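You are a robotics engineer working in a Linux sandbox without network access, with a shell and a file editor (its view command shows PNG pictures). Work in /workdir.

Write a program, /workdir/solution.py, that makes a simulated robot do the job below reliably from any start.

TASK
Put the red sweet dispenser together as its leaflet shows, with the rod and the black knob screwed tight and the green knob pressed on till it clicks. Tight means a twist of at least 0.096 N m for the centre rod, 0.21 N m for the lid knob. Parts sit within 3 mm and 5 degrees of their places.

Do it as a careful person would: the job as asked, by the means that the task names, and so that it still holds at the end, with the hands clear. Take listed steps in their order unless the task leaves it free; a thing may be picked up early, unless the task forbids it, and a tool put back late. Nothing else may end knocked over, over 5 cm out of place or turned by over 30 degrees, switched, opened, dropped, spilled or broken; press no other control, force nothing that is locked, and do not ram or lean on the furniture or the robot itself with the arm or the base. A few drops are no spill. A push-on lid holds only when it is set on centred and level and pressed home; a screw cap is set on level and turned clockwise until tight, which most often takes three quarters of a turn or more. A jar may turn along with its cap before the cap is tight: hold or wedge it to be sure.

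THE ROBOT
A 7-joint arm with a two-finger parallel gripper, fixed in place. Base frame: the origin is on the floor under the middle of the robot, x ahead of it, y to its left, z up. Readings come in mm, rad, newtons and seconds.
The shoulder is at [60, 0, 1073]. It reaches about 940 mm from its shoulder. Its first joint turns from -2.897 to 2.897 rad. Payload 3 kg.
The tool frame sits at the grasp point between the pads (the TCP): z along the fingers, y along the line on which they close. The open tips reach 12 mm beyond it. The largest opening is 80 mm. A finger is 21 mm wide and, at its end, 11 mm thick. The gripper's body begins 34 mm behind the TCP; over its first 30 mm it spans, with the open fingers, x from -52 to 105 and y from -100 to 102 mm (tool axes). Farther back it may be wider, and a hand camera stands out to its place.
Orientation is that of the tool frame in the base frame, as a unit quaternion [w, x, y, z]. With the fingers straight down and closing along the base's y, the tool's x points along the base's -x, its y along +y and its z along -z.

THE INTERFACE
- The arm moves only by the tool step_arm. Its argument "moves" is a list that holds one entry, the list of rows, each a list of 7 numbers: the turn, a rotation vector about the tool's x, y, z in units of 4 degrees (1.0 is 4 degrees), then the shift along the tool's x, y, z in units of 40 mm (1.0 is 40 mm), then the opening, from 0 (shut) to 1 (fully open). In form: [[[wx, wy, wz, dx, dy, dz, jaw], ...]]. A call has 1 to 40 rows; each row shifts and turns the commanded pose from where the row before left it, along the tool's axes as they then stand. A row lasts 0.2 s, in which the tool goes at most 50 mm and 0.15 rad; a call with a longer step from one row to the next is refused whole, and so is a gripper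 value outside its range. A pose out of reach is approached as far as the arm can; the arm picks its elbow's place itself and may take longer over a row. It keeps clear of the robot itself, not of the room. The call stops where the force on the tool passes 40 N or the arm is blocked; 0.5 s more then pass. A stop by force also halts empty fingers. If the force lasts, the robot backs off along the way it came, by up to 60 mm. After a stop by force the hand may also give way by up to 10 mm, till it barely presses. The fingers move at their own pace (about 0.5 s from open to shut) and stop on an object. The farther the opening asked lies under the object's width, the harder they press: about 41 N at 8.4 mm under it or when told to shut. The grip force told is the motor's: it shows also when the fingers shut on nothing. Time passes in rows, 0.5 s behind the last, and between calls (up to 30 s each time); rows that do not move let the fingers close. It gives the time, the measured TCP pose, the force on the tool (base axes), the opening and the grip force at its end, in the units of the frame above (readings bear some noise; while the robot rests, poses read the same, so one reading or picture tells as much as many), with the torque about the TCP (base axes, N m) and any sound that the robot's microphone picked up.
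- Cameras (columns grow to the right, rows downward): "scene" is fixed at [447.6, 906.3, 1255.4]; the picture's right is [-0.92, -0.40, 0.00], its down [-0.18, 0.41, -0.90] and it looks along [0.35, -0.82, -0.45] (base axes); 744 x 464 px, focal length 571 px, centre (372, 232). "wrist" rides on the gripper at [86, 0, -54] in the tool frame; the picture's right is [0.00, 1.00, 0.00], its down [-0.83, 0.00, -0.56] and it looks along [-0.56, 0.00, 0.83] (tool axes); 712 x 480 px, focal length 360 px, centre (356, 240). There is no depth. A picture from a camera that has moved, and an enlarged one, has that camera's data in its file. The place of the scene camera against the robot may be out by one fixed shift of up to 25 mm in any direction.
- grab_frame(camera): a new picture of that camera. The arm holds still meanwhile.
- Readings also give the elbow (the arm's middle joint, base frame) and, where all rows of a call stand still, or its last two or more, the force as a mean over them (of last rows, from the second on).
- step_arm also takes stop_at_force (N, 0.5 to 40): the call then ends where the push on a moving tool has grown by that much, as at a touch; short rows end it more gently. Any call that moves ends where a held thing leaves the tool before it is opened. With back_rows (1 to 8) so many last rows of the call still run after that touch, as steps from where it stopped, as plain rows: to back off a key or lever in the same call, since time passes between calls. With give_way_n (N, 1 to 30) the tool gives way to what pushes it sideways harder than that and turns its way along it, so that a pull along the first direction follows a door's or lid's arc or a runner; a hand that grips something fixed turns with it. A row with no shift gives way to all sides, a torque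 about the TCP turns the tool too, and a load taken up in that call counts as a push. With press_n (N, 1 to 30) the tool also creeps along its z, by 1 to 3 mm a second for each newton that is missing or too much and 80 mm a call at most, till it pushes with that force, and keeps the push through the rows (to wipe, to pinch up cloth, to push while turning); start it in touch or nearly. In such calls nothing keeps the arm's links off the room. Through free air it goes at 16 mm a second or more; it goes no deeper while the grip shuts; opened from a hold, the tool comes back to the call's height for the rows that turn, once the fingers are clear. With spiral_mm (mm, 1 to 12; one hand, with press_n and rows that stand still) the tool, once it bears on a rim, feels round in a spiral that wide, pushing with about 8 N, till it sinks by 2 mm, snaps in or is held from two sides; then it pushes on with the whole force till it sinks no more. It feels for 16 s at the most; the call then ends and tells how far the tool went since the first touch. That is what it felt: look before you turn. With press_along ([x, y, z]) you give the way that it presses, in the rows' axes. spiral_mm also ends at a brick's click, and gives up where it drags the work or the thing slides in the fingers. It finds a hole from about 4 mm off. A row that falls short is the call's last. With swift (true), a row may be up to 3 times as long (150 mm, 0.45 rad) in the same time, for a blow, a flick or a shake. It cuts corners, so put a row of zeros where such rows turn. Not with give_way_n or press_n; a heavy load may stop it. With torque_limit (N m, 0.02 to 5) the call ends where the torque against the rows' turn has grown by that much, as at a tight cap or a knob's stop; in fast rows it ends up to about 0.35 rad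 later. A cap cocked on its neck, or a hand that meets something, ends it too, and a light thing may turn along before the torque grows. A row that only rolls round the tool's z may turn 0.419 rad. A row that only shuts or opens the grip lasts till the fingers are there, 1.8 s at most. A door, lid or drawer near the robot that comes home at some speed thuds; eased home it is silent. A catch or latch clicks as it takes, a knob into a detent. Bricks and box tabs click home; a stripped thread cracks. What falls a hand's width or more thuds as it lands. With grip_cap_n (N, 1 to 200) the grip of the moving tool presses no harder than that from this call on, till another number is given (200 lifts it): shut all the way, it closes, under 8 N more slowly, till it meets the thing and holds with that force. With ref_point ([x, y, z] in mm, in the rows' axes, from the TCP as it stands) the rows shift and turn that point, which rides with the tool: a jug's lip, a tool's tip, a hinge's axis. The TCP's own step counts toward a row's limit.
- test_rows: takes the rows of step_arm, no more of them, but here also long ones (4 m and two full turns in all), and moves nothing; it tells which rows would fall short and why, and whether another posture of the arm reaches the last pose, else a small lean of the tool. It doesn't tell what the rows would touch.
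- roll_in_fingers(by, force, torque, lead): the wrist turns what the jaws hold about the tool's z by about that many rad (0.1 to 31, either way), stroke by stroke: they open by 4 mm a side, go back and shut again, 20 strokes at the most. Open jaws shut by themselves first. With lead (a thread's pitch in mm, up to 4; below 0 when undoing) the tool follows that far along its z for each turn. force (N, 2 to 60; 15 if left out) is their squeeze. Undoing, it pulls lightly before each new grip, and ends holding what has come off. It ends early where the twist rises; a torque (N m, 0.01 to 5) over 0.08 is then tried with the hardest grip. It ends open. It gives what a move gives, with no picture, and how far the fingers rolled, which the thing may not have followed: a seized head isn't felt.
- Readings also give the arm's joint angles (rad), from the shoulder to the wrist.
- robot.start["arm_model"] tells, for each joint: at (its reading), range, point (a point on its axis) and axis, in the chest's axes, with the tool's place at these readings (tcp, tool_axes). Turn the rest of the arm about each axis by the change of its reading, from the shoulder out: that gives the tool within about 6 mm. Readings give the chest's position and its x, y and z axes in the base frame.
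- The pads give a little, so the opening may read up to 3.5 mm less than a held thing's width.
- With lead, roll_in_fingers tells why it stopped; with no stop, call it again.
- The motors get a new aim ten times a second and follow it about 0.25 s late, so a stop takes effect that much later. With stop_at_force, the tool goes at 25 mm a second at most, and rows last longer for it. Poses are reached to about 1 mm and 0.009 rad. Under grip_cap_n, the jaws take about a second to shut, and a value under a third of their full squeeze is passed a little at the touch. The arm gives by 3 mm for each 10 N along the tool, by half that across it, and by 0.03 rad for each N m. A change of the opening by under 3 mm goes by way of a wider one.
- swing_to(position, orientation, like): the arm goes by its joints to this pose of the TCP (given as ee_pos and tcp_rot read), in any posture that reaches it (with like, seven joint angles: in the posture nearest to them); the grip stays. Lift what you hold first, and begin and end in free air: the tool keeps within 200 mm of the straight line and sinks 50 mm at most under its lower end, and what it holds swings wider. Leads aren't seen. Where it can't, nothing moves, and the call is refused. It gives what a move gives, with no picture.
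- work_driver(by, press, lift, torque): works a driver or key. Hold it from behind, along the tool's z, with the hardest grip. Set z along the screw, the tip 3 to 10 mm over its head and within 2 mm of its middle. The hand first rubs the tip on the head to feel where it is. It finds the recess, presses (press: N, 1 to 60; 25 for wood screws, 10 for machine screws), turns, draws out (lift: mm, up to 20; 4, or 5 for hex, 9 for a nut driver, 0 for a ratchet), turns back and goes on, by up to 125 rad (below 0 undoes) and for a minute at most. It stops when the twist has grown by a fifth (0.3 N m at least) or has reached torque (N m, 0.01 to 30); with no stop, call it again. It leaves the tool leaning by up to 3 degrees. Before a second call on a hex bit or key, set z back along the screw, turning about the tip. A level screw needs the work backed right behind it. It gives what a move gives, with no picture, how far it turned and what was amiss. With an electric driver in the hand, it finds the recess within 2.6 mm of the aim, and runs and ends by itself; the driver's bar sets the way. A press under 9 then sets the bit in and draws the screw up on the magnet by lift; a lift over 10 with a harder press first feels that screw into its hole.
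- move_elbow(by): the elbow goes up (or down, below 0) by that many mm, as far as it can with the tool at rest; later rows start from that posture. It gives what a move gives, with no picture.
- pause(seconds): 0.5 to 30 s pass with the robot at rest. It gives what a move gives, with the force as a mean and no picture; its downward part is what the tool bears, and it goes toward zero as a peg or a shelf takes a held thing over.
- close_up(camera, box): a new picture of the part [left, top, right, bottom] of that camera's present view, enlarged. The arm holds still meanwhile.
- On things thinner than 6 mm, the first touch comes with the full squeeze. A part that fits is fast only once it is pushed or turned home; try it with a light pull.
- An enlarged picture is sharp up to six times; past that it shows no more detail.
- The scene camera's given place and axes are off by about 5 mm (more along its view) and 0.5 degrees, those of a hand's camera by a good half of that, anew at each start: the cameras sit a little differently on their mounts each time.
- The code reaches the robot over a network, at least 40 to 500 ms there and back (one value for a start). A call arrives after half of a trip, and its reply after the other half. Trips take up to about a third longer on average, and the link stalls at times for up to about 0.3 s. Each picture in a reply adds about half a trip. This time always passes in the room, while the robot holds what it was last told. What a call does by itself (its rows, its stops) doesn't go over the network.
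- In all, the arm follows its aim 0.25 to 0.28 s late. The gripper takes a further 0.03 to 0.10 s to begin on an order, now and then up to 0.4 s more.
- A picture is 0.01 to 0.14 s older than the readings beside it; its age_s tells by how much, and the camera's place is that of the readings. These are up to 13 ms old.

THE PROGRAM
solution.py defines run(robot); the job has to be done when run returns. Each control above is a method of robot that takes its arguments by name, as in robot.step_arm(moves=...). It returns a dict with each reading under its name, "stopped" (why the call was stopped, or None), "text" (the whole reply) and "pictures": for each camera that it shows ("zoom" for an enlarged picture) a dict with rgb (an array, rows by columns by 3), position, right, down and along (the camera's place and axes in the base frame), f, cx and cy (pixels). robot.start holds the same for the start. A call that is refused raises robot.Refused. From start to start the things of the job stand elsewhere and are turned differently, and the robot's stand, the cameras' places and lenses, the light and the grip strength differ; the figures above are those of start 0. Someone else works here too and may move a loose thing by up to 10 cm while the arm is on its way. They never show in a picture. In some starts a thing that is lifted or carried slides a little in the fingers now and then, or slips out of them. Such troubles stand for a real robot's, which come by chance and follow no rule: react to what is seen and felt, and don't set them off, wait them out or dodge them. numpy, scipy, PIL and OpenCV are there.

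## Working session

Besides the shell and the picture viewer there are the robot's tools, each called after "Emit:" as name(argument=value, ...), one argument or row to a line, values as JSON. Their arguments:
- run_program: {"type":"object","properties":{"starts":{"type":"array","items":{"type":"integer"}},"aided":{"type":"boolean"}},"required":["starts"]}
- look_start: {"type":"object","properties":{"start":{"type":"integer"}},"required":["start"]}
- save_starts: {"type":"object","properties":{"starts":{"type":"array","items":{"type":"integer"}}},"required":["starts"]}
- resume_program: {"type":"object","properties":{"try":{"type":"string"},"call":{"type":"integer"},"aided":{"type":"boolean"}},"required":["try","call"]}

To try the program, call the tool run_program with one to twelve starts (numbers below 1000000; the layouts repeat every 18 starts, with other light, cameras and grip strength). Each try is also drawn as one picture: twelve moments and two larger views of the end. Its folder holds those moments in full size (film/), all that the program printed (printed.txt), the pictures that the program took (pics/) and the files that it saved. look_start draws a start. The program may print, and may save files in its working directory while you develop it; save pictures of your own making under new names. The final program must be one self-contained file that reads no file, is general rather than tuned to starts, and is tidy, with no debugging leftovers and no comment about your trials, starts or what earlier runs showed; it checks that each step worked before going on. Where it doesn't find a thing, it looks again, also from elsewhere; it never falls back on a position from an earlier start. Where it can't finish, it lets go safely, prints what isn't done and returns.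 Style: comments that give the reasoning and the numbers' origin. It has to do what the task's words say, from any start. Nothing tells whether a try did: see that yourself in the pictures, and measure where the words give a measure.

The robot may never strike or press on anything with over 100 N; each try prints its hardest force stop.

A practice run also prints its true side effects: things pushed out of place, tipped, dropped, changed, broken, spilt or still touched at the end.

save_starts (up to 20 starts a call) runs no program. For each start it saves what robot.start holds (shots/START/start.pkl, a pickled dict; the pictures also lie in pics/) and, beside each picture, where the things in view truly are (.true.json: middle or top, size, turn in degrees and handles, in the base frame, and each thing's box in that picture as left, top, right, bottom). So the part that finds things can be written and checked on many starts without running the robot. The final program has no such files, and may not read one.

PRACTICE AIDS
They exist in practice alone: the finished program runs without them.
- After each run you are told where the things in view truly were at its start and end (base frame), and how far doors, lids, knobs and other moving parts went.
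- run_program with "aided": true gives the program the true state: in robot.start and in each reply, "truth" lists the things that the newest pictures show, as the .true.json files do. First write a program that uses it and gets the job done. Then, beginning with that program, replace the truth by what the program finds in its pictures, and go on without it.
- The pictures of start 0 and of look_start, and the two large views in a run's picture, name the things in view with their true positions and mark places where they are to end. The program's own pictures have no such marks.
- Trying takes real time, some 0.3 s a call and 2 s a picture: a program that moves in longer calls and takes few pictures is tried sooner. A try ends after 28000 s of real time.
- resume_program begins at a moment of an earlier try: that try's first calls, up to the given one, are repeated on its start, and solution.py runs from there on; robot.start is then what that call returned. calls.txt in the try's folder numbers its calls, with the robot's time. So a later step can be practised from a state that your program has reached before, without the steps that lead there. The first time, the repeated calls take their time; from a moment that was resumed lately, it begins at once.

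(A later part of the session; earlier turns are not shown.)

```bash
        targets = self.table_spots(170)
        poses = self.vantages(targets + np.random.uniform(-40, 40, targets.shape) * (1, 1, 0),
                              (300, 420))
        seen = np.array([self.sees(p, spots) & (length(spots - carry(p, MOUNT[:3, 3])) < 520)
                         for p in poses])
        wanted, views = np.where(seen.any(0), 3.0, 0), []
        while len(views) < 6 and (seen @ wanted).max() > 0.06 * len(spots):
            k = np.argmax(seen @ wanted * (1 - self.effort(poses) / 2500))
            self.go(poses[k])
            views.append(self.arm.look())
            wanted[seen[k]] = np.where(wanted[seen[k]] > 1, 1, 0)
            seen[length(poses[:, :3, 3] - poses[k, :3, 3]) < 100] = False
        return views

    def look_at(self, shape, pose, others=(), distance=230):
        """Goes to where the thing shows best, from another side than in the other views."""
        middle = carry(pose, shape.middle)
        points = carry(pose, shape.hull[thinned(len(shape.hull), 40)])
        poses = self.vantages([middle], (distance + shape.radius / 2, 1.4 * distance))
        if not len(poses):
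            raise Setback("there is no place to look from")
        rays = np.array([carry(p, MOUNT[:3, 3]) for p in poses]) - middle
        merit = (np.array([self.sees(p, points, shape).mean() for p in poses])
                 - self.effort(poses) / 2500 - length(rays) / 800)
        for view in others:
            merit += np.minimum(length(unit(rays) - unit(view.eye - middle)), 0.5)
        self.go(poses[merit.argmax()])

    # ---- the dispenser and the furniture

    def reddest(self, views):
        """Where a column of the dispenser's size would be red in all views."""
        column = Shape(colour="red", core=[arc(r, z) for r in (25, 50) for z in (15, 45, 75, 95)])
        spots = (*SHOULDER[:2], TABLE_HEIGHT) + grid(900, 12)
        spots = spots[length((spots - SHOULDER)[:, :2]) < 900]
        return spots[np.prod([colour_share(column, np.eye(4), [view], spots, most=80)
                              for view in views], 0).argmax()]

    def find_dispenser(self):
        """Finds the dispenser from a high, drawn-in pose; returns the picture."""
        self.places = {TABLE: shift(600, 0, TABLE_HEIGHT + 140)}    # stands for all that is unknown
        scene = [View(self.arm.robot.start["pictures"]["scene"], np.zeros(6))]
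        first = bearing(self.reddest(scene))
        for angle in [first, first, 0.0, 0.8, -0.8]:
            self.go(unpolar([angle, 400, TABLE_HEIGHT + 330, 0, 0, 0]))
            view = self.arm.look()
            poses = [shift(*self.reddest(scene + [view]))]
            score, site = best_match(BASE, [poses[0] @ s for s in spins(5)], [view], grid(42, 3), 2)
            if score > 0.55:
                self.places = {BASE: fit(BASE, site, [view], LEVEL, windows=(4, 3, 2, 2))}
                return view
            scene = []
        raise Setback("the dispenser isn't to be seen")

    def find_furniture(self, views):
        """The dispenser faces the table's front, and the leaflet stands somewhere behind it."""
        _, table = best_match(TABLE, [self.site @ s for s in spins(2, 40)], views, grid(200, 6), 4,
                              most=200)
        table = fit(TABLE, table, views, np.array([6, 6, 0, 0, 0, 2]), windows=(6, 4, 3))
        self.places[TABLE] = self.places[SHELVING] = table
        cards = [self.site @ shift(170) @ s @ turn(y=LEAFLET_LEAN) for s in spins(2, 40)]
        score, card = best_match(LEAFLET, cards, views, grid(200, 6), 4, most=200)
        if score > 0.6:
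            self.places[LEAFLET] = fit(LEAFLET, card, views, FREE / 2, windows=(6, 4, 3))

    def measure_dispenser(self):
        """Close pictures from five sides give its pose and the camera's offset on the hand."""
        views = []
        for yaw, lean, back, height in [(0, -20, 30, 220), (85, 0, 0, 140), (0, 0, 0, 140),
                                        (-85, 0, 0, 140), (0, 25, 0, 160)]:
            goal = (shift(*self.site[:3, 3]) @ turn(z=bearing(self.site[:3, 3]))
                    @ shift(-back, 0, height) @ hand(yaw * DEG, lean * DEG))
            if clearance([goal], hand_points(80), self.things())[0] > 10:
                self.go(goal)
                views.append(self.arm.look())
                if len(views) == 1:
                    self.places[BASE] = best_match(BASE, [self.site @ s for s in spins(2, 16)],
                                                   views, grid(15, 1.5), 1)[1]
        for _ in range(2):
            self.places[BASE] = calibrate(self.site, views)
        scores = [match(BASE, self.site, [view], slack=0.5)[0] for view in views]
        LOG("calibrated", show(self.site), self.arm.error[:3], self.arm.error[3:] / DEG, np.array(scores))
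        if len(views) < 4 or min(scores) < 0.6:
            raise Setback("the pictures of the dispenser don't agree")
        self.places[TABLE][2, 3] = self.site[2, 3]
        return views

    def track_dispenser(self, views, doubt=0.0):
        """It stands loose. A new pose has to match better than the old by `doubt`."""
        hiders = self.hiders(BASE)
        before = match(BASE, self.site, views, slack=0.5, hiders=hiders)[0]
        site = self.site
        if before < 0.4:
            rough = [site @ s for s in spins(4, 64)]
            site = best_match(BASE, rough, views, grid(111, 3), 2, self.hiders(BASE, *(p.shape for p in self.fitted)))[1]
        site = best_match(BASE, [site @ s for s in spins(1.5, 6)], views, grid(4, 0.5), 0.4, hiders, 300)[1]
        site = fit(BASE, site, views, np.array([1, 1, 0, 0, 0, 0.7]), hiders, (1, 0.8, 0.6, 0.6))
        after = match(BASE, site, views, slack=0.5, hiders=hiders)[0]
        LOG("  site %.2f -> %.2f" % (before, after), show(inverse(self.site) @ site)[[0, 1, 5]])
        if after > max(before + doubt, 0.4):
            self.places[BASE] = site

    # ---- loose things

    def is_free(self, shape, pose):
        """Whether the thing could be there without reaching into another."""
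        points = carry(pose, np.vstack([shape.hull, shape.middle]))
        return all(other.distance(carry(inverse(place), points)).min() > -5
                   for other, place in self.things(shape))

    def candidates(self, shape, views, near=None):
        """(match, pose) of the likeliest places where the thing stands, best first."""
        spots = self.table_spots(8)
        if near is not None:
            spots = spots[length((spots - near[:3, 3])[:, :2]) < 125]
        rough = search(shape, upright(shape), views, spots) if shape is not ROD else []
        if shape not in (BOARD, DRUM) and BOARD in self.places:
            board = self.places[BOARD]
            on_board = spots[BOARD.distance(carry(inverse(board), spots)) < 1]
            rough = search(shape, upright(shape, BOARD_TOP), views, on_board)[:3] + rough
        found, hiders = [], self.hiders(shape)
        for pose in itertools.islice((p for p in rough if self.is_free(shape, p)), 7):
            turns = spins(5, 20) if shape in (GUARD, BOARD) else [np.eye(4)]
            pose = best_match(shape, [pose @ t for t in turns], views, grid(7.5, 1.5), 1.2, hiders)[1]
            pose = fit(shape, pose, views, spread(shape, LEVEL), hiders, (2.5, 2, 1.5))
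            found.append((match(shape, pose, views, slack=1.2, hiders=hiders)[0], pose))
        return sorted(found, key=lambda f: -f[0])

    def note_all(self, views):
        """Notes every loose thing. Those with a colour come first: they can't be mistaken."""
        loose = [p.shape for p in PARTS if p not in self.fitted]
        for shape in sorted([BOARD] + loose, key=lambda s: (s.colour is None, s is BLACK_KNOB)):
            found = self.candidates(shape, views)
            LOG("  noted", NAMES[shape], [(round(s, 2), show(inverse(self.site) @ p)[:3].round().tolist()) for s, p in found[:2]])
            if found and found[0][0] > 0.35:
                self.places[shape] = found[0][1]
            else:
                self.places.pop(shape, None)

    def rest_pose(self, shape, pose, views):
        """The match and pose of a free fit; a thing that stands level on something is held to that."""
        hiders = self.hiders(shape)
        pose = fit(shape, pose, views, spread(shape, FREE), hiders, (3, 2, 1.5, 1, 0.8, 0.6))
        LOG("  free", show(inverse(self.site) @ pose))
        for height in self.site[2, 3] + np.array([0, BOARD_TOP]):
            if tilt(pose) < 6 * DEG and abs(pose[2, 3] - height) < 3:
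                pose = shift(*pose[:2, 3], height) @ turn(z=heading(pose))
                pose = fit(shape, pose, views, spread(shape, LEVEL), hiders)
        return match(shape, pose, views, slack=0.7, hiders=hiders)[0], pose

    def any_attitude(self, shape, pose, views):
        """The best match near pose with the thing's axis pointing any way."""
        middle = carry(pose, shape.middle)
        axes = [turn(z=a) @ turn(y=slant) for slant in np.arange(0, 181, 15) * DEG
                for a in np.linspace(0, 2 * np.pi, max(1, int(24 * np.sin(slant))), endpoint=False)]
        shifts = np.vstack([grid(12, 3) + z * UP for z in range(-6, 16, 3)])
        poses = [shift(*middle) @ axis @ shift(*-shape.middle) for axis in axes]
        return self.rest_pose(shape, best_match(shape, poses, views, shifts, 2, most=60)[1], views)

    def inspect(self, part):
        """Measures the part from two sides; tells whether it was found near its last place."""
        shape, pose = part.shape, self.places[part.shape]
        self.arm.grip(80)
        self.look_at(shape, pose)
        views = [self.arm.look()]
        found = self.candidates(shape, views, pose)
        stayed = match(shape, pose, views, grid(4, 1), 1.2, self.hiders(shape)).max()
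        if found and found[0][0] > stayed + 0.1:
            pose = self.places[shape] = found[0][1]
        self.look_at(shape, pose, views)
        views.append(self.arm.look(carry(pose, shape.middle), shape.radius + 25))
        pose = best_match(shape, [pose], views, grid(8, 1), 1.0, self.hiders(shape))[1]
        score, pose = self.rest_pose(shape, pose, views)
        if score < part.sure + 0.15:
            score, pose = max((score, pose), self.any_attitude(shape, pose, views), key=lambda f: f[0])
        LOG("inspect", part.name, round(stayed, 2), round(score, 2), show(inverse(self.site) @ pose))
        if score > part.sure:
            self.places[shape] = pose
        return score > part.sure

    def locate(self, part):
        for _ in range(3):
            for _ in range(2):
                if part.shape in self.places and self.inspect(part):
                    return self.places[part.shape]
            self.note_all(self.survey())
        raise Setback("it isn't to be seen")


E
cat > src/f_job.py <<'E'
# ---------------------------------------------------------------- the job

PITCH = 1.25        # both threads are M8
FINGER_ROOM = 9.0   # between each open finger and the part on the way down
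HOVER = 50.0        # above the grip: the fingertips are then clear of the tallest stud


class Job(Scene):
    """Picks the parts up one by one and puts them in their places."""

    def awkwardness(self, poses, opening, obstacles, rises):
        """For tool poses and those above them: 0 with room all round, infinite where they don't fit."""
        poses = np.array(poses)
        points = hand_points(opening)
        body, fingers = points[:len(HAND)], points[len(HAND):]
        around = [o for o in obstacles if o[0] is not TABLE]
        cost = 0.1 * abs(posture(poses)[2])
        for rise in rises:
            live = np.flatnonzero(np.isfinite(cost))
            if not len(live):
                break
            raised = shift(z=rise) @ poses[live]
            rooms = np.array([clearance(raised, body, obstacles), clearance(raised, fingers, around)])
            cramped = (1 - rooms / [[20], [8]]).clip(0).sum(0) / len(rises)
            fits = (rooms.min(0) > 0.5) & (clearance(raised, fingers, [(TABLE, self.places[TABLE])]) > 0.5)
            cost[live] += np.where(fits, 2 * cramped, np.inf)
        return cost

    def best_seating(self, part, grip):
        """(cost, pose of the part) for the best turn of the part in its seat."""
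        seats = [self.site @ part.seat @ s for s in ([np.eye(4)] if part.shape is GUARD else spins(10))]
        tools = np.array(seats) @ grip
        cost = self.awkwardness(tools, part.width + 8, self.things(part.shape),
                                (0, part.entry - part.seat[2, 3] + 8, HOVER))
        if part.torque:
            # The first stroke of a screw is longest from the far end of the wrist's range.
            cost += 0.5 * (posture(tools)[2] - ROLL_LIMITS[0])
        return cost.min(), seats[cost.argmin()]

    def choose_grip(self, part, pose):
        """The tool's pose on the part that suits both where it is and where it goes.

        The hand leans about the line on which its fingers close, which a round grip allows.
        """
        best = (np.inf, None)
        for lean in sorted(np.arange(-45, 46, 5) * DEG, key=abs):
            height = part.floor + 1.5 + 11.5 * np.cos(lean) + 10.5 * abs(np.sin(lean))
            leaning = abs(lean) * (5 if part.torque else 1.5)
            for wall in {part.wall, -part.wall} if leaning < best[0] else ():
                grips = np.array(spins(10)) @ shift(0, wall, height) @ hand(0, lean)
                cost = leaning + self.awkwardness(pose @ grips, part.width + 2 * FINGER_ROOM,
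                                                  self.things(part.shape), (0, 20, HOVER))
                for k in np.argsort(cost)[:len(cost) if part.shape is GUARD else 1]:
                    if cost[k] < best[0]:
                        total = cost[k] + self.best_seating(part, grips[k])[0]
                        best = min(best, (total, grips[k]), key=lambda b: b[0])
        LOG("grip", best[0], best[1] is not None and polar(pose @ best[1]) / (DEG, 1, 1, DEG, DEG, DEG))
        if best[1] is None:
            raise Setback("no grip suits it")
        return best[1]

    def holds(self, part):
        """The pads give by up to 3.5 mm; shut on nothing they read 0."""
        return max(part.width - 4.5, 0.8) < self.arm.width < part.width + 3

    def pick_up(self, part):
        arm, shape = self.arm, part.shape
        pose = self.locate(part)
        grip = self.choose_grip(part, pose)
        self.go(shift(z=HOVER) @ pose @ grip)
        # A last look, in case it was moved while the arm was on its way.
        views = [arm.look(carry(pose, shape.middle), shape.radius + 15)]
        hiders = self.hiders(shape)
        seen = best_match(shape, [pose], views, grid(6, 0.5), 0.5, hiders)[1]
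        seen = fit(shape, seen, views, spread(shape, LEVEL / 2), hiders, (1, 0.8, 0.6, 0.6))
        score = match(shape, seen, views, slack=0.6, hiders=hiders)[0]
        LOG("last look", round(score, 2), show(inverse(pose) @ seen))
        if score < part.sure:
            raise Setback("it isn't where it was")
        pose = self.places[shape] = seen
        arm.grip(part.width + 2 * FINGER_ROOM)
        if not arm.follow([shift(z=25) @ pose @ grip, pose @ grip], 4, stop_at_force=5):
            raise Setback("the fingers met something")
        arm.grip(0)
        LOG("gripped", arm.width, arm.reply["grip_force"], arm.force, show(inverse(pose @ grip) @ arm.pose))
        if not self.holds(part):
            raise Setback("the fingers didn't shut on it")
        # The fingers centre what they grip.
        held = inverse(arm.pose) @ pose
        self.load = (shape, shift(y=-carry(held, grip[:3, 3])[1]) @ held)
        del self.places[shape]
        self.check_load(part)
        if not arm.follow([shift(z=30) @ arm.aim], 4, stop_at_force=10):
            raise Setback("it didn't come up freely")

    def check_load(self, part):
        """Looks whether the part has slid in the fingers; returns the picture."""
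        arm, shape = self.arm, part.shape
        if not self.holds(part):
            raise Setback("it slipped out of the fingers")
        view = arm.look(carry(arm.pose @ self.load[1], shape.middle), shape.radius + 60)
        pose = arm.pose @ self.load[1]
        before = match(shape, pose, [view], slack=0.5)[0]
        # Between two pads it can only shift along them and pivot.
        pivots = [arm.pose @ turn(y=a * DEG) @ self.load[1] for a in range(-30, 31, 2)]
        seen = best_match(shape, pivots, [view], grid(12, 1, arm.pose[:3, 0], arm.pose[:3, 2]), 0.6)[1]
        seen = fit(shape, seen, [view], spread(shape, FREE / 2), windows=(1.2, 1, 0.8, 0.6, 0.6))
        after = match(shape, seen, [view], slack=0.5)[0]
        LOG("  in hand %.2f -> %.2f" % (before, after), show(inverse(arm.pose) @ seen @ inverse(self.load[1])))
        if after > before + 0.1:
            self.load = (shape, inverse(arm.pose) @ seen)
        return view

    def foot(self):
        """The held part's foot, in the dispenser's frame."""
        return carry(inverse(self.site) @ self.arm.pose, self.load[1][:3, 3])

    def bring(self, part):
        """Holds the part just over its seat, level and centred."""
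        arm = self.arm
        for _ in range(4):
            held = self.load[1]
            cost, seat = self.best_seating(part, inverse(held))
            if not np.isfinite(cost):
                raise Setback("it can't be put in as it is held")
            site, over = self.site, shift(z=part.entry - part.seat[2, 3] + 7)
            self.go(over @ seat @ inverse(held))
            self.track_dispenser([self.check_load(part)], doubt=0.05)
            if self.load[1] is held and apart(site, self.site) < 3:
                return
        raise Setback("it keeps sliding in the fingers")

    def press(self, force, rows=8, **options):
        """Pushes straight down, however the hand leans."""
        down = -self.arm.aim[2, :3]
        self.arm.follow([self.arm.aim], rest=rows, press_n=force, press_along=down.tolist(), **options)
        LOG("  press", force, options, self.foot(), self.arm.force, self.arm.reply["stopped"], EXTRA(self.arm.reply))

    def lower(self, part, height):
        """Lowers the part to this height of its foot, or till it bears on something."""
        arm = self.arm
        # Only shifts: a turn, however small, would leave the hand up to half a degree off.
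        centred = shift(*self.site[:3, :3] @ np.r_[(part.seat[:3, 3] - self.foot())[:2], -1])
        start = centred @ shift(*arm.pose[:3, 3] - arm.aim[:3, 3]) @ arm.aim
        arm.follow([start, shift(z=height - self.foot()[2]) @ start], 1.5, stop_at_force=5)
        LOG("  lowered", self.foot(), arm.force, bool(arm.reply["stopped"]))

    def insert(self, part):
        depth = part.seat[2, 3]
        self.lower(part, depth - 3)
        for options in ({}, {"spiral_mm": 3}, {"spiral_mm": 3}):
            if self.foot()[2] > depth + 1.5:
                self.press(8, 15, **options)
        if self.foot()[2] > depth + 1.5:
            raise Setback("it doesn't go down")

    def is_fast(self):
        """A light pull: 2 mm give 5 N or more on what is fast, and a part weighs under 2 N."""
        arm = self.arm
        start = arm.aim
        arm.follow([shift(z=4) @ start], 0.4, stop_at_force=4)
        LOG("  pull", self.foot(), arm.force, arm.reply["stopped"])
        fast = bool(arm.reply["stopped"])
        arm.follow([start], 1)
        return fast

    def snap_on(self, part):
        self.lower(part, part.seat[2, 3] - 3)
        for force in (8, 14, 20, 26):
            self.press(force, 10)
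        self.is_fast()

    def screw_on(self, part):
        arm = self.arm
        self.lower(part, part.entry - 4)
        self.press(4)
        axis = shift(*carry(arm.pose, self.load[1][:3, 3]))
        stroke = ROLL_LIMITS[1] - 0.35 - arm.reply["joint angles"][6]
        turned = [axis @ shift(z=-PITCH * a / 2 / np.pi) @ turn(z=-a) @ inverse(axis) @ arm.aim
                  for a in np.linspace(0, stroke, 36)[1:]]
        arm.follow(turned, turn_step=0.145, press_n=4, press_along=(-arm.aim[2, :3]).tolist())
        LOG("  stroke", stroke, self.foot(), arm.force, arm.reply["stopped"], arm.reply["moment"])
        self.is_fast()
        height = self.foot()[2] + part.floor + 13
        arm.grip(part.width + 12)
        self.load = None
        arm.follow([self.site @ shift(z=height) @ hand(heading(inverse(self.site) @ arm.aim @ DOWN))], 2)
        for _ in range(3):
            arm.take(arm.robot.roll_in_fingers(by=31, force=15, torque=part.torque, lead=PITCH))
            arm.jaw = arm.width / 80
            LOG("  roll", show(inverse(self.site) @ arm.pose @ DOWN), arm.reply["stopped"], EXTRA(arm.reply))
            if arm.reply["stopped"]:
                break

    def let_go(self, part):
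        """Opens just enough for the narrow well, and draws the hand straight up."""
        arm = self.arm
        if self.load:
            arm.grip(part.width + 8)
            self.load = None
        arm.follow([shift(z=HOVER) @ arm.aim], 5, stop_at_force=8)
        arm.grip(80)

    def check_seat(self, part):
        shape = part.shape
        self.places[shape] = seat = self.site @ part.seat
        views = [self.arm.look()]
        self.track_dispenser(views)
        seat, hiders = self.site @ part.seat, self.hiders(shape)
        pose = fit(shape, seat, views, spread(shape, FREE / 2), hiders)
        LOG("seated", part.name, match(shape, seat, views, slack=0.7, hiders=hiders),
            match(shape, pose, views, slack=0.7, hiders=hiders), show(inverse(seat) @ pose), self.arm.reply["time"])
        del self.places[shape]
        self.fitted.append(part)

    def put_in(self, part):
        self.pick_up(part)
        self.bring(part)
        if part.torque:
            self.screw_on(part)
        elif part.shape is GREEN_KNOB:
            self.snap_on(part)
        else:
            self.insert(part)
        self.let_go(part)
        self.check_seat(part)

    def work(self):
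        self.arm.grip(80)
        first = self.find_dispenser()
        self.find_furniture([first])
        views = self.measure_dispenser()
        self.find_furniture([first, views[0]])
        LOG("furniture", show(inverse(self.site) @ self.places[TABLE]), LEAFLET in self.places and show(inverse(self.site) @ self.places[LEAFLET]))
        self.note_all(self.survey())
        for part in PARTS:
            for attempt in range(3):
                try:
                    self.put_in(part)
                    break
                except Setback as trouble:
                    LOG("SETBACK", part.name, trouble, self.arm.width)
                    if self.load and self.holds(part):
                        return
                    if self.load:
                        self.places[part.shape] = shift(*self.arm.pose[:2, 3], self.site[2, 3])
                    self.load = None
                    self.arm.grip(self.arm.width + 10)
                    self.arm.follow([shift(z=40) @ self.arm.aim], 5, stop_at_force=8)
            else:
                return


def run(robot):
    Job(Arm(robot)).work()
E
cat > my/debug.py <<'E'


np.set_printoptions(precision=2, suppress=True, linewidth=200, legacy="1.25")
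_log = open("log.txt", "w")
def LOG(*a): print(*a, file=_log, flush=True)
def show(T): return np.r_[T[:3, 3], rotvec(T) / DEG]
def EXTRA(r): return [l[:150] for l in r['text'].split('\n') if l.split(':')[0] not in ('time','ee_pos','tcp_rot','force','moment','grip_width','grip_force','joint angles','elbow','chest position','chest axes','mean force','truth','stops so far') and not l.startswith(('joints allow','stopped'))]
NAMES = {p.shape: p.name for p in PARTS} | {BOARD: "board"}
E
cat > my/build.sh <<'E'
cd /workdir; cat src/*.py my/debug.py $1 > solution.py
E
cat >> my/dev.py <<'E'
LOG=print
NAMES = {p.shape: p.name for p in PARTS} | {BOARD: "board"}
TNAMES={'drive gear':GEAR,'portion wheel':WHEEL,'guard plate':GUARD,'dispenser drum':DRUM,'dispenser lid':LID,'catch cup':CUP,'centre rod':ROD,'lid knob':BLACK_KNOB,'turning knob':GREEN_KNOB,'peg board':BOARD}
np.set_printoptions(legacy='1.25')
E
cat > my/t8.py <<'E'
exec(open('/workdir/my/dev.py').read())
import pickle,time
C=pickle.load(open('my/cals.pkl','rb'))
for i in map(int,sys.argv[1:]):
    site,err=C[i]; V=stage1(i,err); t=truth(i); t0=time.time()
    S=Job(None); S.places={BASE:site}; S.find_furniture(V[:1])
    print(i,show(inverse(site)@S.places[TABLE])[[0,1,5]],show(inverse(site)@S.places[LEAFLET])[[0,1,2,5]],round(time.time()-t0,1))
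    V=V[6:]+V[:2]; line_=''
    for n,sh in sorted(TNAMES.items(),key=lambda x:(x[1].colour is None,x[1] is BLACK_KNOB,x[1] is not BOARD)):
        F=S.candidates(sh,V); R=[(s,length(T[:2,3]-t[n][:2,3])) for s,T in F]
        if F: S.places[sh]=F[0][1]
        good=[r for r in R if r[1]<12]; bad=[r for r in R if r[1]>=12]
        line_+=' %s %.2f(%.0f)/%.2f'%(NAMES[sh][:5],*(good[0] if good else (0,99)),bad[0][0] if bad else 0)
    print('  ',line_,round(time.time()-t0))
E
export OMP_NUM_THREADS=1 OPENBLAS_NUM_THREADS=1; (timeout 500 python3 my/t8.py 0 1 2 3 4 5 6 7 8 > /tmp/a.txt 2>&1 & timeout 500 python3 my/t8.py 9 10 11 12 13 14 15 16 17 > /tmp/b.txt 2>&1; wait; cat /tmp/a.txt /tmp/b.txt)
```

```text
0 [ 84.71 -18.52   0.02] [183.14 -33.95  -1.06  -0.45] 5.7
    board 0.91(2)/0.43 gear 0.92(2)/0.32 wheel 0.92(1)/0.13 guard 0.93(1)/0.00 lid 0.92(1)/0.00 green 0.90(1)/0.00 black 0.82(0)/0.47 drum 0.68(1)/0.54 cup 0.86(2)/0.62 rod 0.70(2)/0.40 34
1 [ 38.81 -21.26   0.64] [163.6  -29.8    0.76   0.38] 4.1
    board 0.85(1)/0.52 gear 0.87(0)/0.00 wheel 0.92(1)/0.16 guard 0.94(1)/0.00 lid 0.94(1)/0.28 green 0.92(1)/0.00 black 0.84(2)/0.51 drum 0.73(4)/0.60 cup 0.85(1)/0.68 rod 0.68(1)/0.00 34
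2 [ 66.41 -22.22   0.02] [172.87  -1.66   1.27   1.27] 3.8
    board 0.89(3)/0.59 gear 0.90(2)/0.00 wheel 0.91(1)/0.21 guard 0.93(0)/0.00 lid 0.91(2)/0.07 green 0.90(2)/0.00 black 0.88(2)/0.44 drum 0.69(1)/0.49 cup 0.87(4)/0.67 rod 0.67(1)/0.34 29
3 [ 85.49 -20.93   0.05] [164.38   9.48   0.57  -3.1 ] 3.6
    board 0.91(2)/0.60 gear 0.90(1)/0.21 wheel 0.93(1)/0.13 guard 0.94(1)/0.00 lid 0.94(1)/0.30 green 0.94(1)/0.00 black 0.81(1)/0.68 drum 0.69(2)/0.60 cup 0.88(1)/0.69 rod 0.67(1)/0.00 27
4 [-131.37  -24.71    1.54] [168.69 -19.54   3.12  -0.31] 3.7
    board 0.89(1)/0.57 gear 0.87(1)/0.08 wheel 0.93(1)/0.24 guard 0.95(0)/0.18 lid 0.93(1)/0.24 green 0.93(2)/0.00 black 0.88(1)/0.73 drum 0.72(1)/0.55 cup 0.89(1)/0.65 rod 0.71(1)/0.41 28
5 [ 58.79 -26.42  -0.2 ] [163.   -69.5    2.23   1.91] 3.4
    board 0.89(1)/0.71 gear 0.89(1)/0.00 wheel 0.91(2)/0.21 guard 0.93(0)/0.17 lid 0.91(1)/0.09 green 0.91(1)/0.00 black 0.88(1)/0.71 drum 0.69(1)/0.51 cup 0.86(3)/0.66 rod 0.72(0)/0.35 30
6 [ 80.95 -22.47  -0.03] [173.64 -17.92   1.33  -0.31] 3.9
    board 0.88(1)/0.61 gear 0.90(0)/0.20 wheel 0.91(1)/0.20 guard 0.94(0)/0.20 lid 0.93(1)/0.28 green 0.00(99)/0.00 black 0.45(3)/0.67 drum 0.74(1)/0.52 cup 0.88(1)/0.64 rod 0.71(0)/0.00 35
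7 [ 85.1  -23.09  -0.01] [178.01   0.3    0.77  -0.82] 4.5
    board 0.90(0)/0.62 gear 0.89(0)/0.19 wheel 0.91(2)/0.14 guard 0.94(1)/0.00 lid 0.92(1)/0.44 green 0.79(3)/0.00 black 0.92(1)/0.52 drum 0.71(0)/0.56 cup 0.87(1)/0.62 rod 0.64(0)/0.32 38
8 [ 41.71 -24.05   0.16] [168.75 -30.87   1.41   1.78] 5.6
    board 0.91(1)/0.69 gear 0.89(1)/0.00 wheel 0.91(1)/0.24 guard 0.94(0)/0.00 lid 0.91(0)/0.11 green 0.92(1)/0.00 black 0.91(0)/0.66 drum 0.71(1)/0.56 cup 0.89(1)/0.66 rod 0.74(1)/0.00 48
9 [ 47.55 -18.79  -0.25] [173.17 -11.77   3.25   0.77] 5.1
    board 0.89(1)/0.46 gear 0.86(1)/0.00 wheel 0.92(2)/0.21 guard 0.94(2)/0.00 lid 0.93(1)/0.24 green 0.95(1)/0.00 black 0.86(0)/0.64 drum 0.74(2)/0.54 cup 0.88(0)/0.71 rod 0.71(0)/0.42 35
10 [-133.48  -17.93   -0.66] [164.   -15.44   1.26  -0.68] 4.2
    board 0.86(2)/0.38 gear 0.87(1)/0.00 wheel 0.90(2)/0.20 guard 0.94(1)/0.00 lid 0.92(2)/0.06 green 0.95(0)/0.00 black 0.79(2)/0.43 drum 0.00(99)/0.48 cup 0.89(1)/0.63 rod 0.72(2)/0.34 34
11 [-141.06  -16.47   -0.61] [158.86  97.97   2.11  -0.6 ] 3.9
    board 0.00(99)/0.49 gear 0.89(1)/0.00 wheel 0.91(1)/0.22 guard 0.95(1)/0.26 lid 0.92(1)/0.30 green 0.93(1)/0.00 black 0.85(1)/0.49 drum 0.73(2)/0.53 cup 0.89(1)/0.66 rod 0.71(1)/0.42 27
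12 [ 85.32 -23.48  -0.  ] [158.79 -72.2    0.84   1.03] 3.8
    board 0.88(1)/0.34 gear 0.87(1)/0.00 wheel 0.91(1)/0.11 guard 0.93(1)/0.20 lid 0.92(0)/0.22 green 0.95(0)/0.00 black 0.85(1)/0.46 drum 0.71(1)/0.49 cup 0.88(3)/0.57 rod 0.69(1)/0.47 27
13 [ 84.82 -17.67  -0.  ] [170.9  -20.5    0.69  -1.87] 3.4
    board 0.86(1)/0.47 gear 0.90(0)/0.00 wheel 0.91(1)/0.21 guard 0.94(1)/0.23 lid 0.93(1)/0.09 green 0.95(1)/0.00 black 0.79(1)/0.65 drum 0.67(1)/0.57 cup 0.90(2)/0.63 rod 0.68(1)/0.00 28
14 [ 85.27 -21.74   0.06] [176.79 -24.59   0.75  -1.6 ] 3.2
    board 0.91(3)/0.58 gear 0.88(2)/0.00 wheel 0.92(1)/0.12 guard 0.94(2)/0.00 lid 0.91(2)/0.11 green 0.94(2)/0.00 black 0.00(99)/0.57 drum 0.74(1)/0.57 cup 0.83(1)/0.71 rod 0.66(1)/0.36 28
15 [ 85.92 -18.77  -0.03] [168.17  19.47  -0.59   2.41] 3.5
    board 0.64(1)/0.42 gear 0.85(1)/0.15 wheel 0.92(2)/0.00 guard 0.94(1)/0.19 lid 0.93(2)/0.20 green 0.91(2)/0.23 black 0.57(4)/0.52 drum 0.79(2)/0.56 cup 0.85(1)/0.64 rod 0.71(1)/0.00 35
16 [ 60.43 -22.11   0.07] [158.96 -25.08  -0.21  -0.92] 5.2
    board 0.87(2)/0.54 gear 0.88(2)/0.00 wheel 0.91(2)/0.23 guard 0.92(1)/0.23 lid 0.91(2)/0.07 green 0.94(2)/0.00 black 0.72(2)/0.50 drum 0.74(1)/0.53 cup 0.86(1)/0.60 rod 0.69(1)/0.59 37
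17 [ 83.89 -20.22  -0.56] [161.45  -1.68   3.25  -0.31] 6.9
    board 0.88(1)/0.41 gear 0.86(2)/0.00 wheel 0.93(0)/0.22 guard 0.94(1)/0.00 lid 0.92(2)/0.50 green 0.94(2)/0.00 black 0.91(0)/0.47 drum 0.70(1)/0.55 cup 0.84(4)/0.66 rod 0.65(1)/0.40 46
```

```bash
cd /workdir; ls; wc -l src/*.py my/*.py; cat my/build.sh
```

```text
my
pics
runs
shots
solution.py
src
start0
  261 src/a_geometry.py
  275 src/b_vision.py
   82 src/c_arm.py
  139 src/d_plan.py
  305 src/e_scene.py
  255 src/f_job.py
   20 my/basefit.py
    8 my/debug.py
   81 my/dev.py
   35 my/fit0.py
   12 my/geo.py
   45 my/lib0.py
   17 my/mont.py
   23 my/partfit.py
    4 my/quiet.py
   10 my/t3.py
   19 my/t4.py
    5 my/t5.py
   11 my/t6.py
   17 my/t7.py
   14 my/t8.py
    8 my/t9.py
   16 my/t_base.py
   41 my/t_base2.py
   22 my/t_parts.py
   15 my/tile.py
   57 my/x1.py
   25 my/x2.py
   40 my/x3.py
 1862 total
cd /workdir; cat src/*.py my/debug.py $1 > solution.py
```

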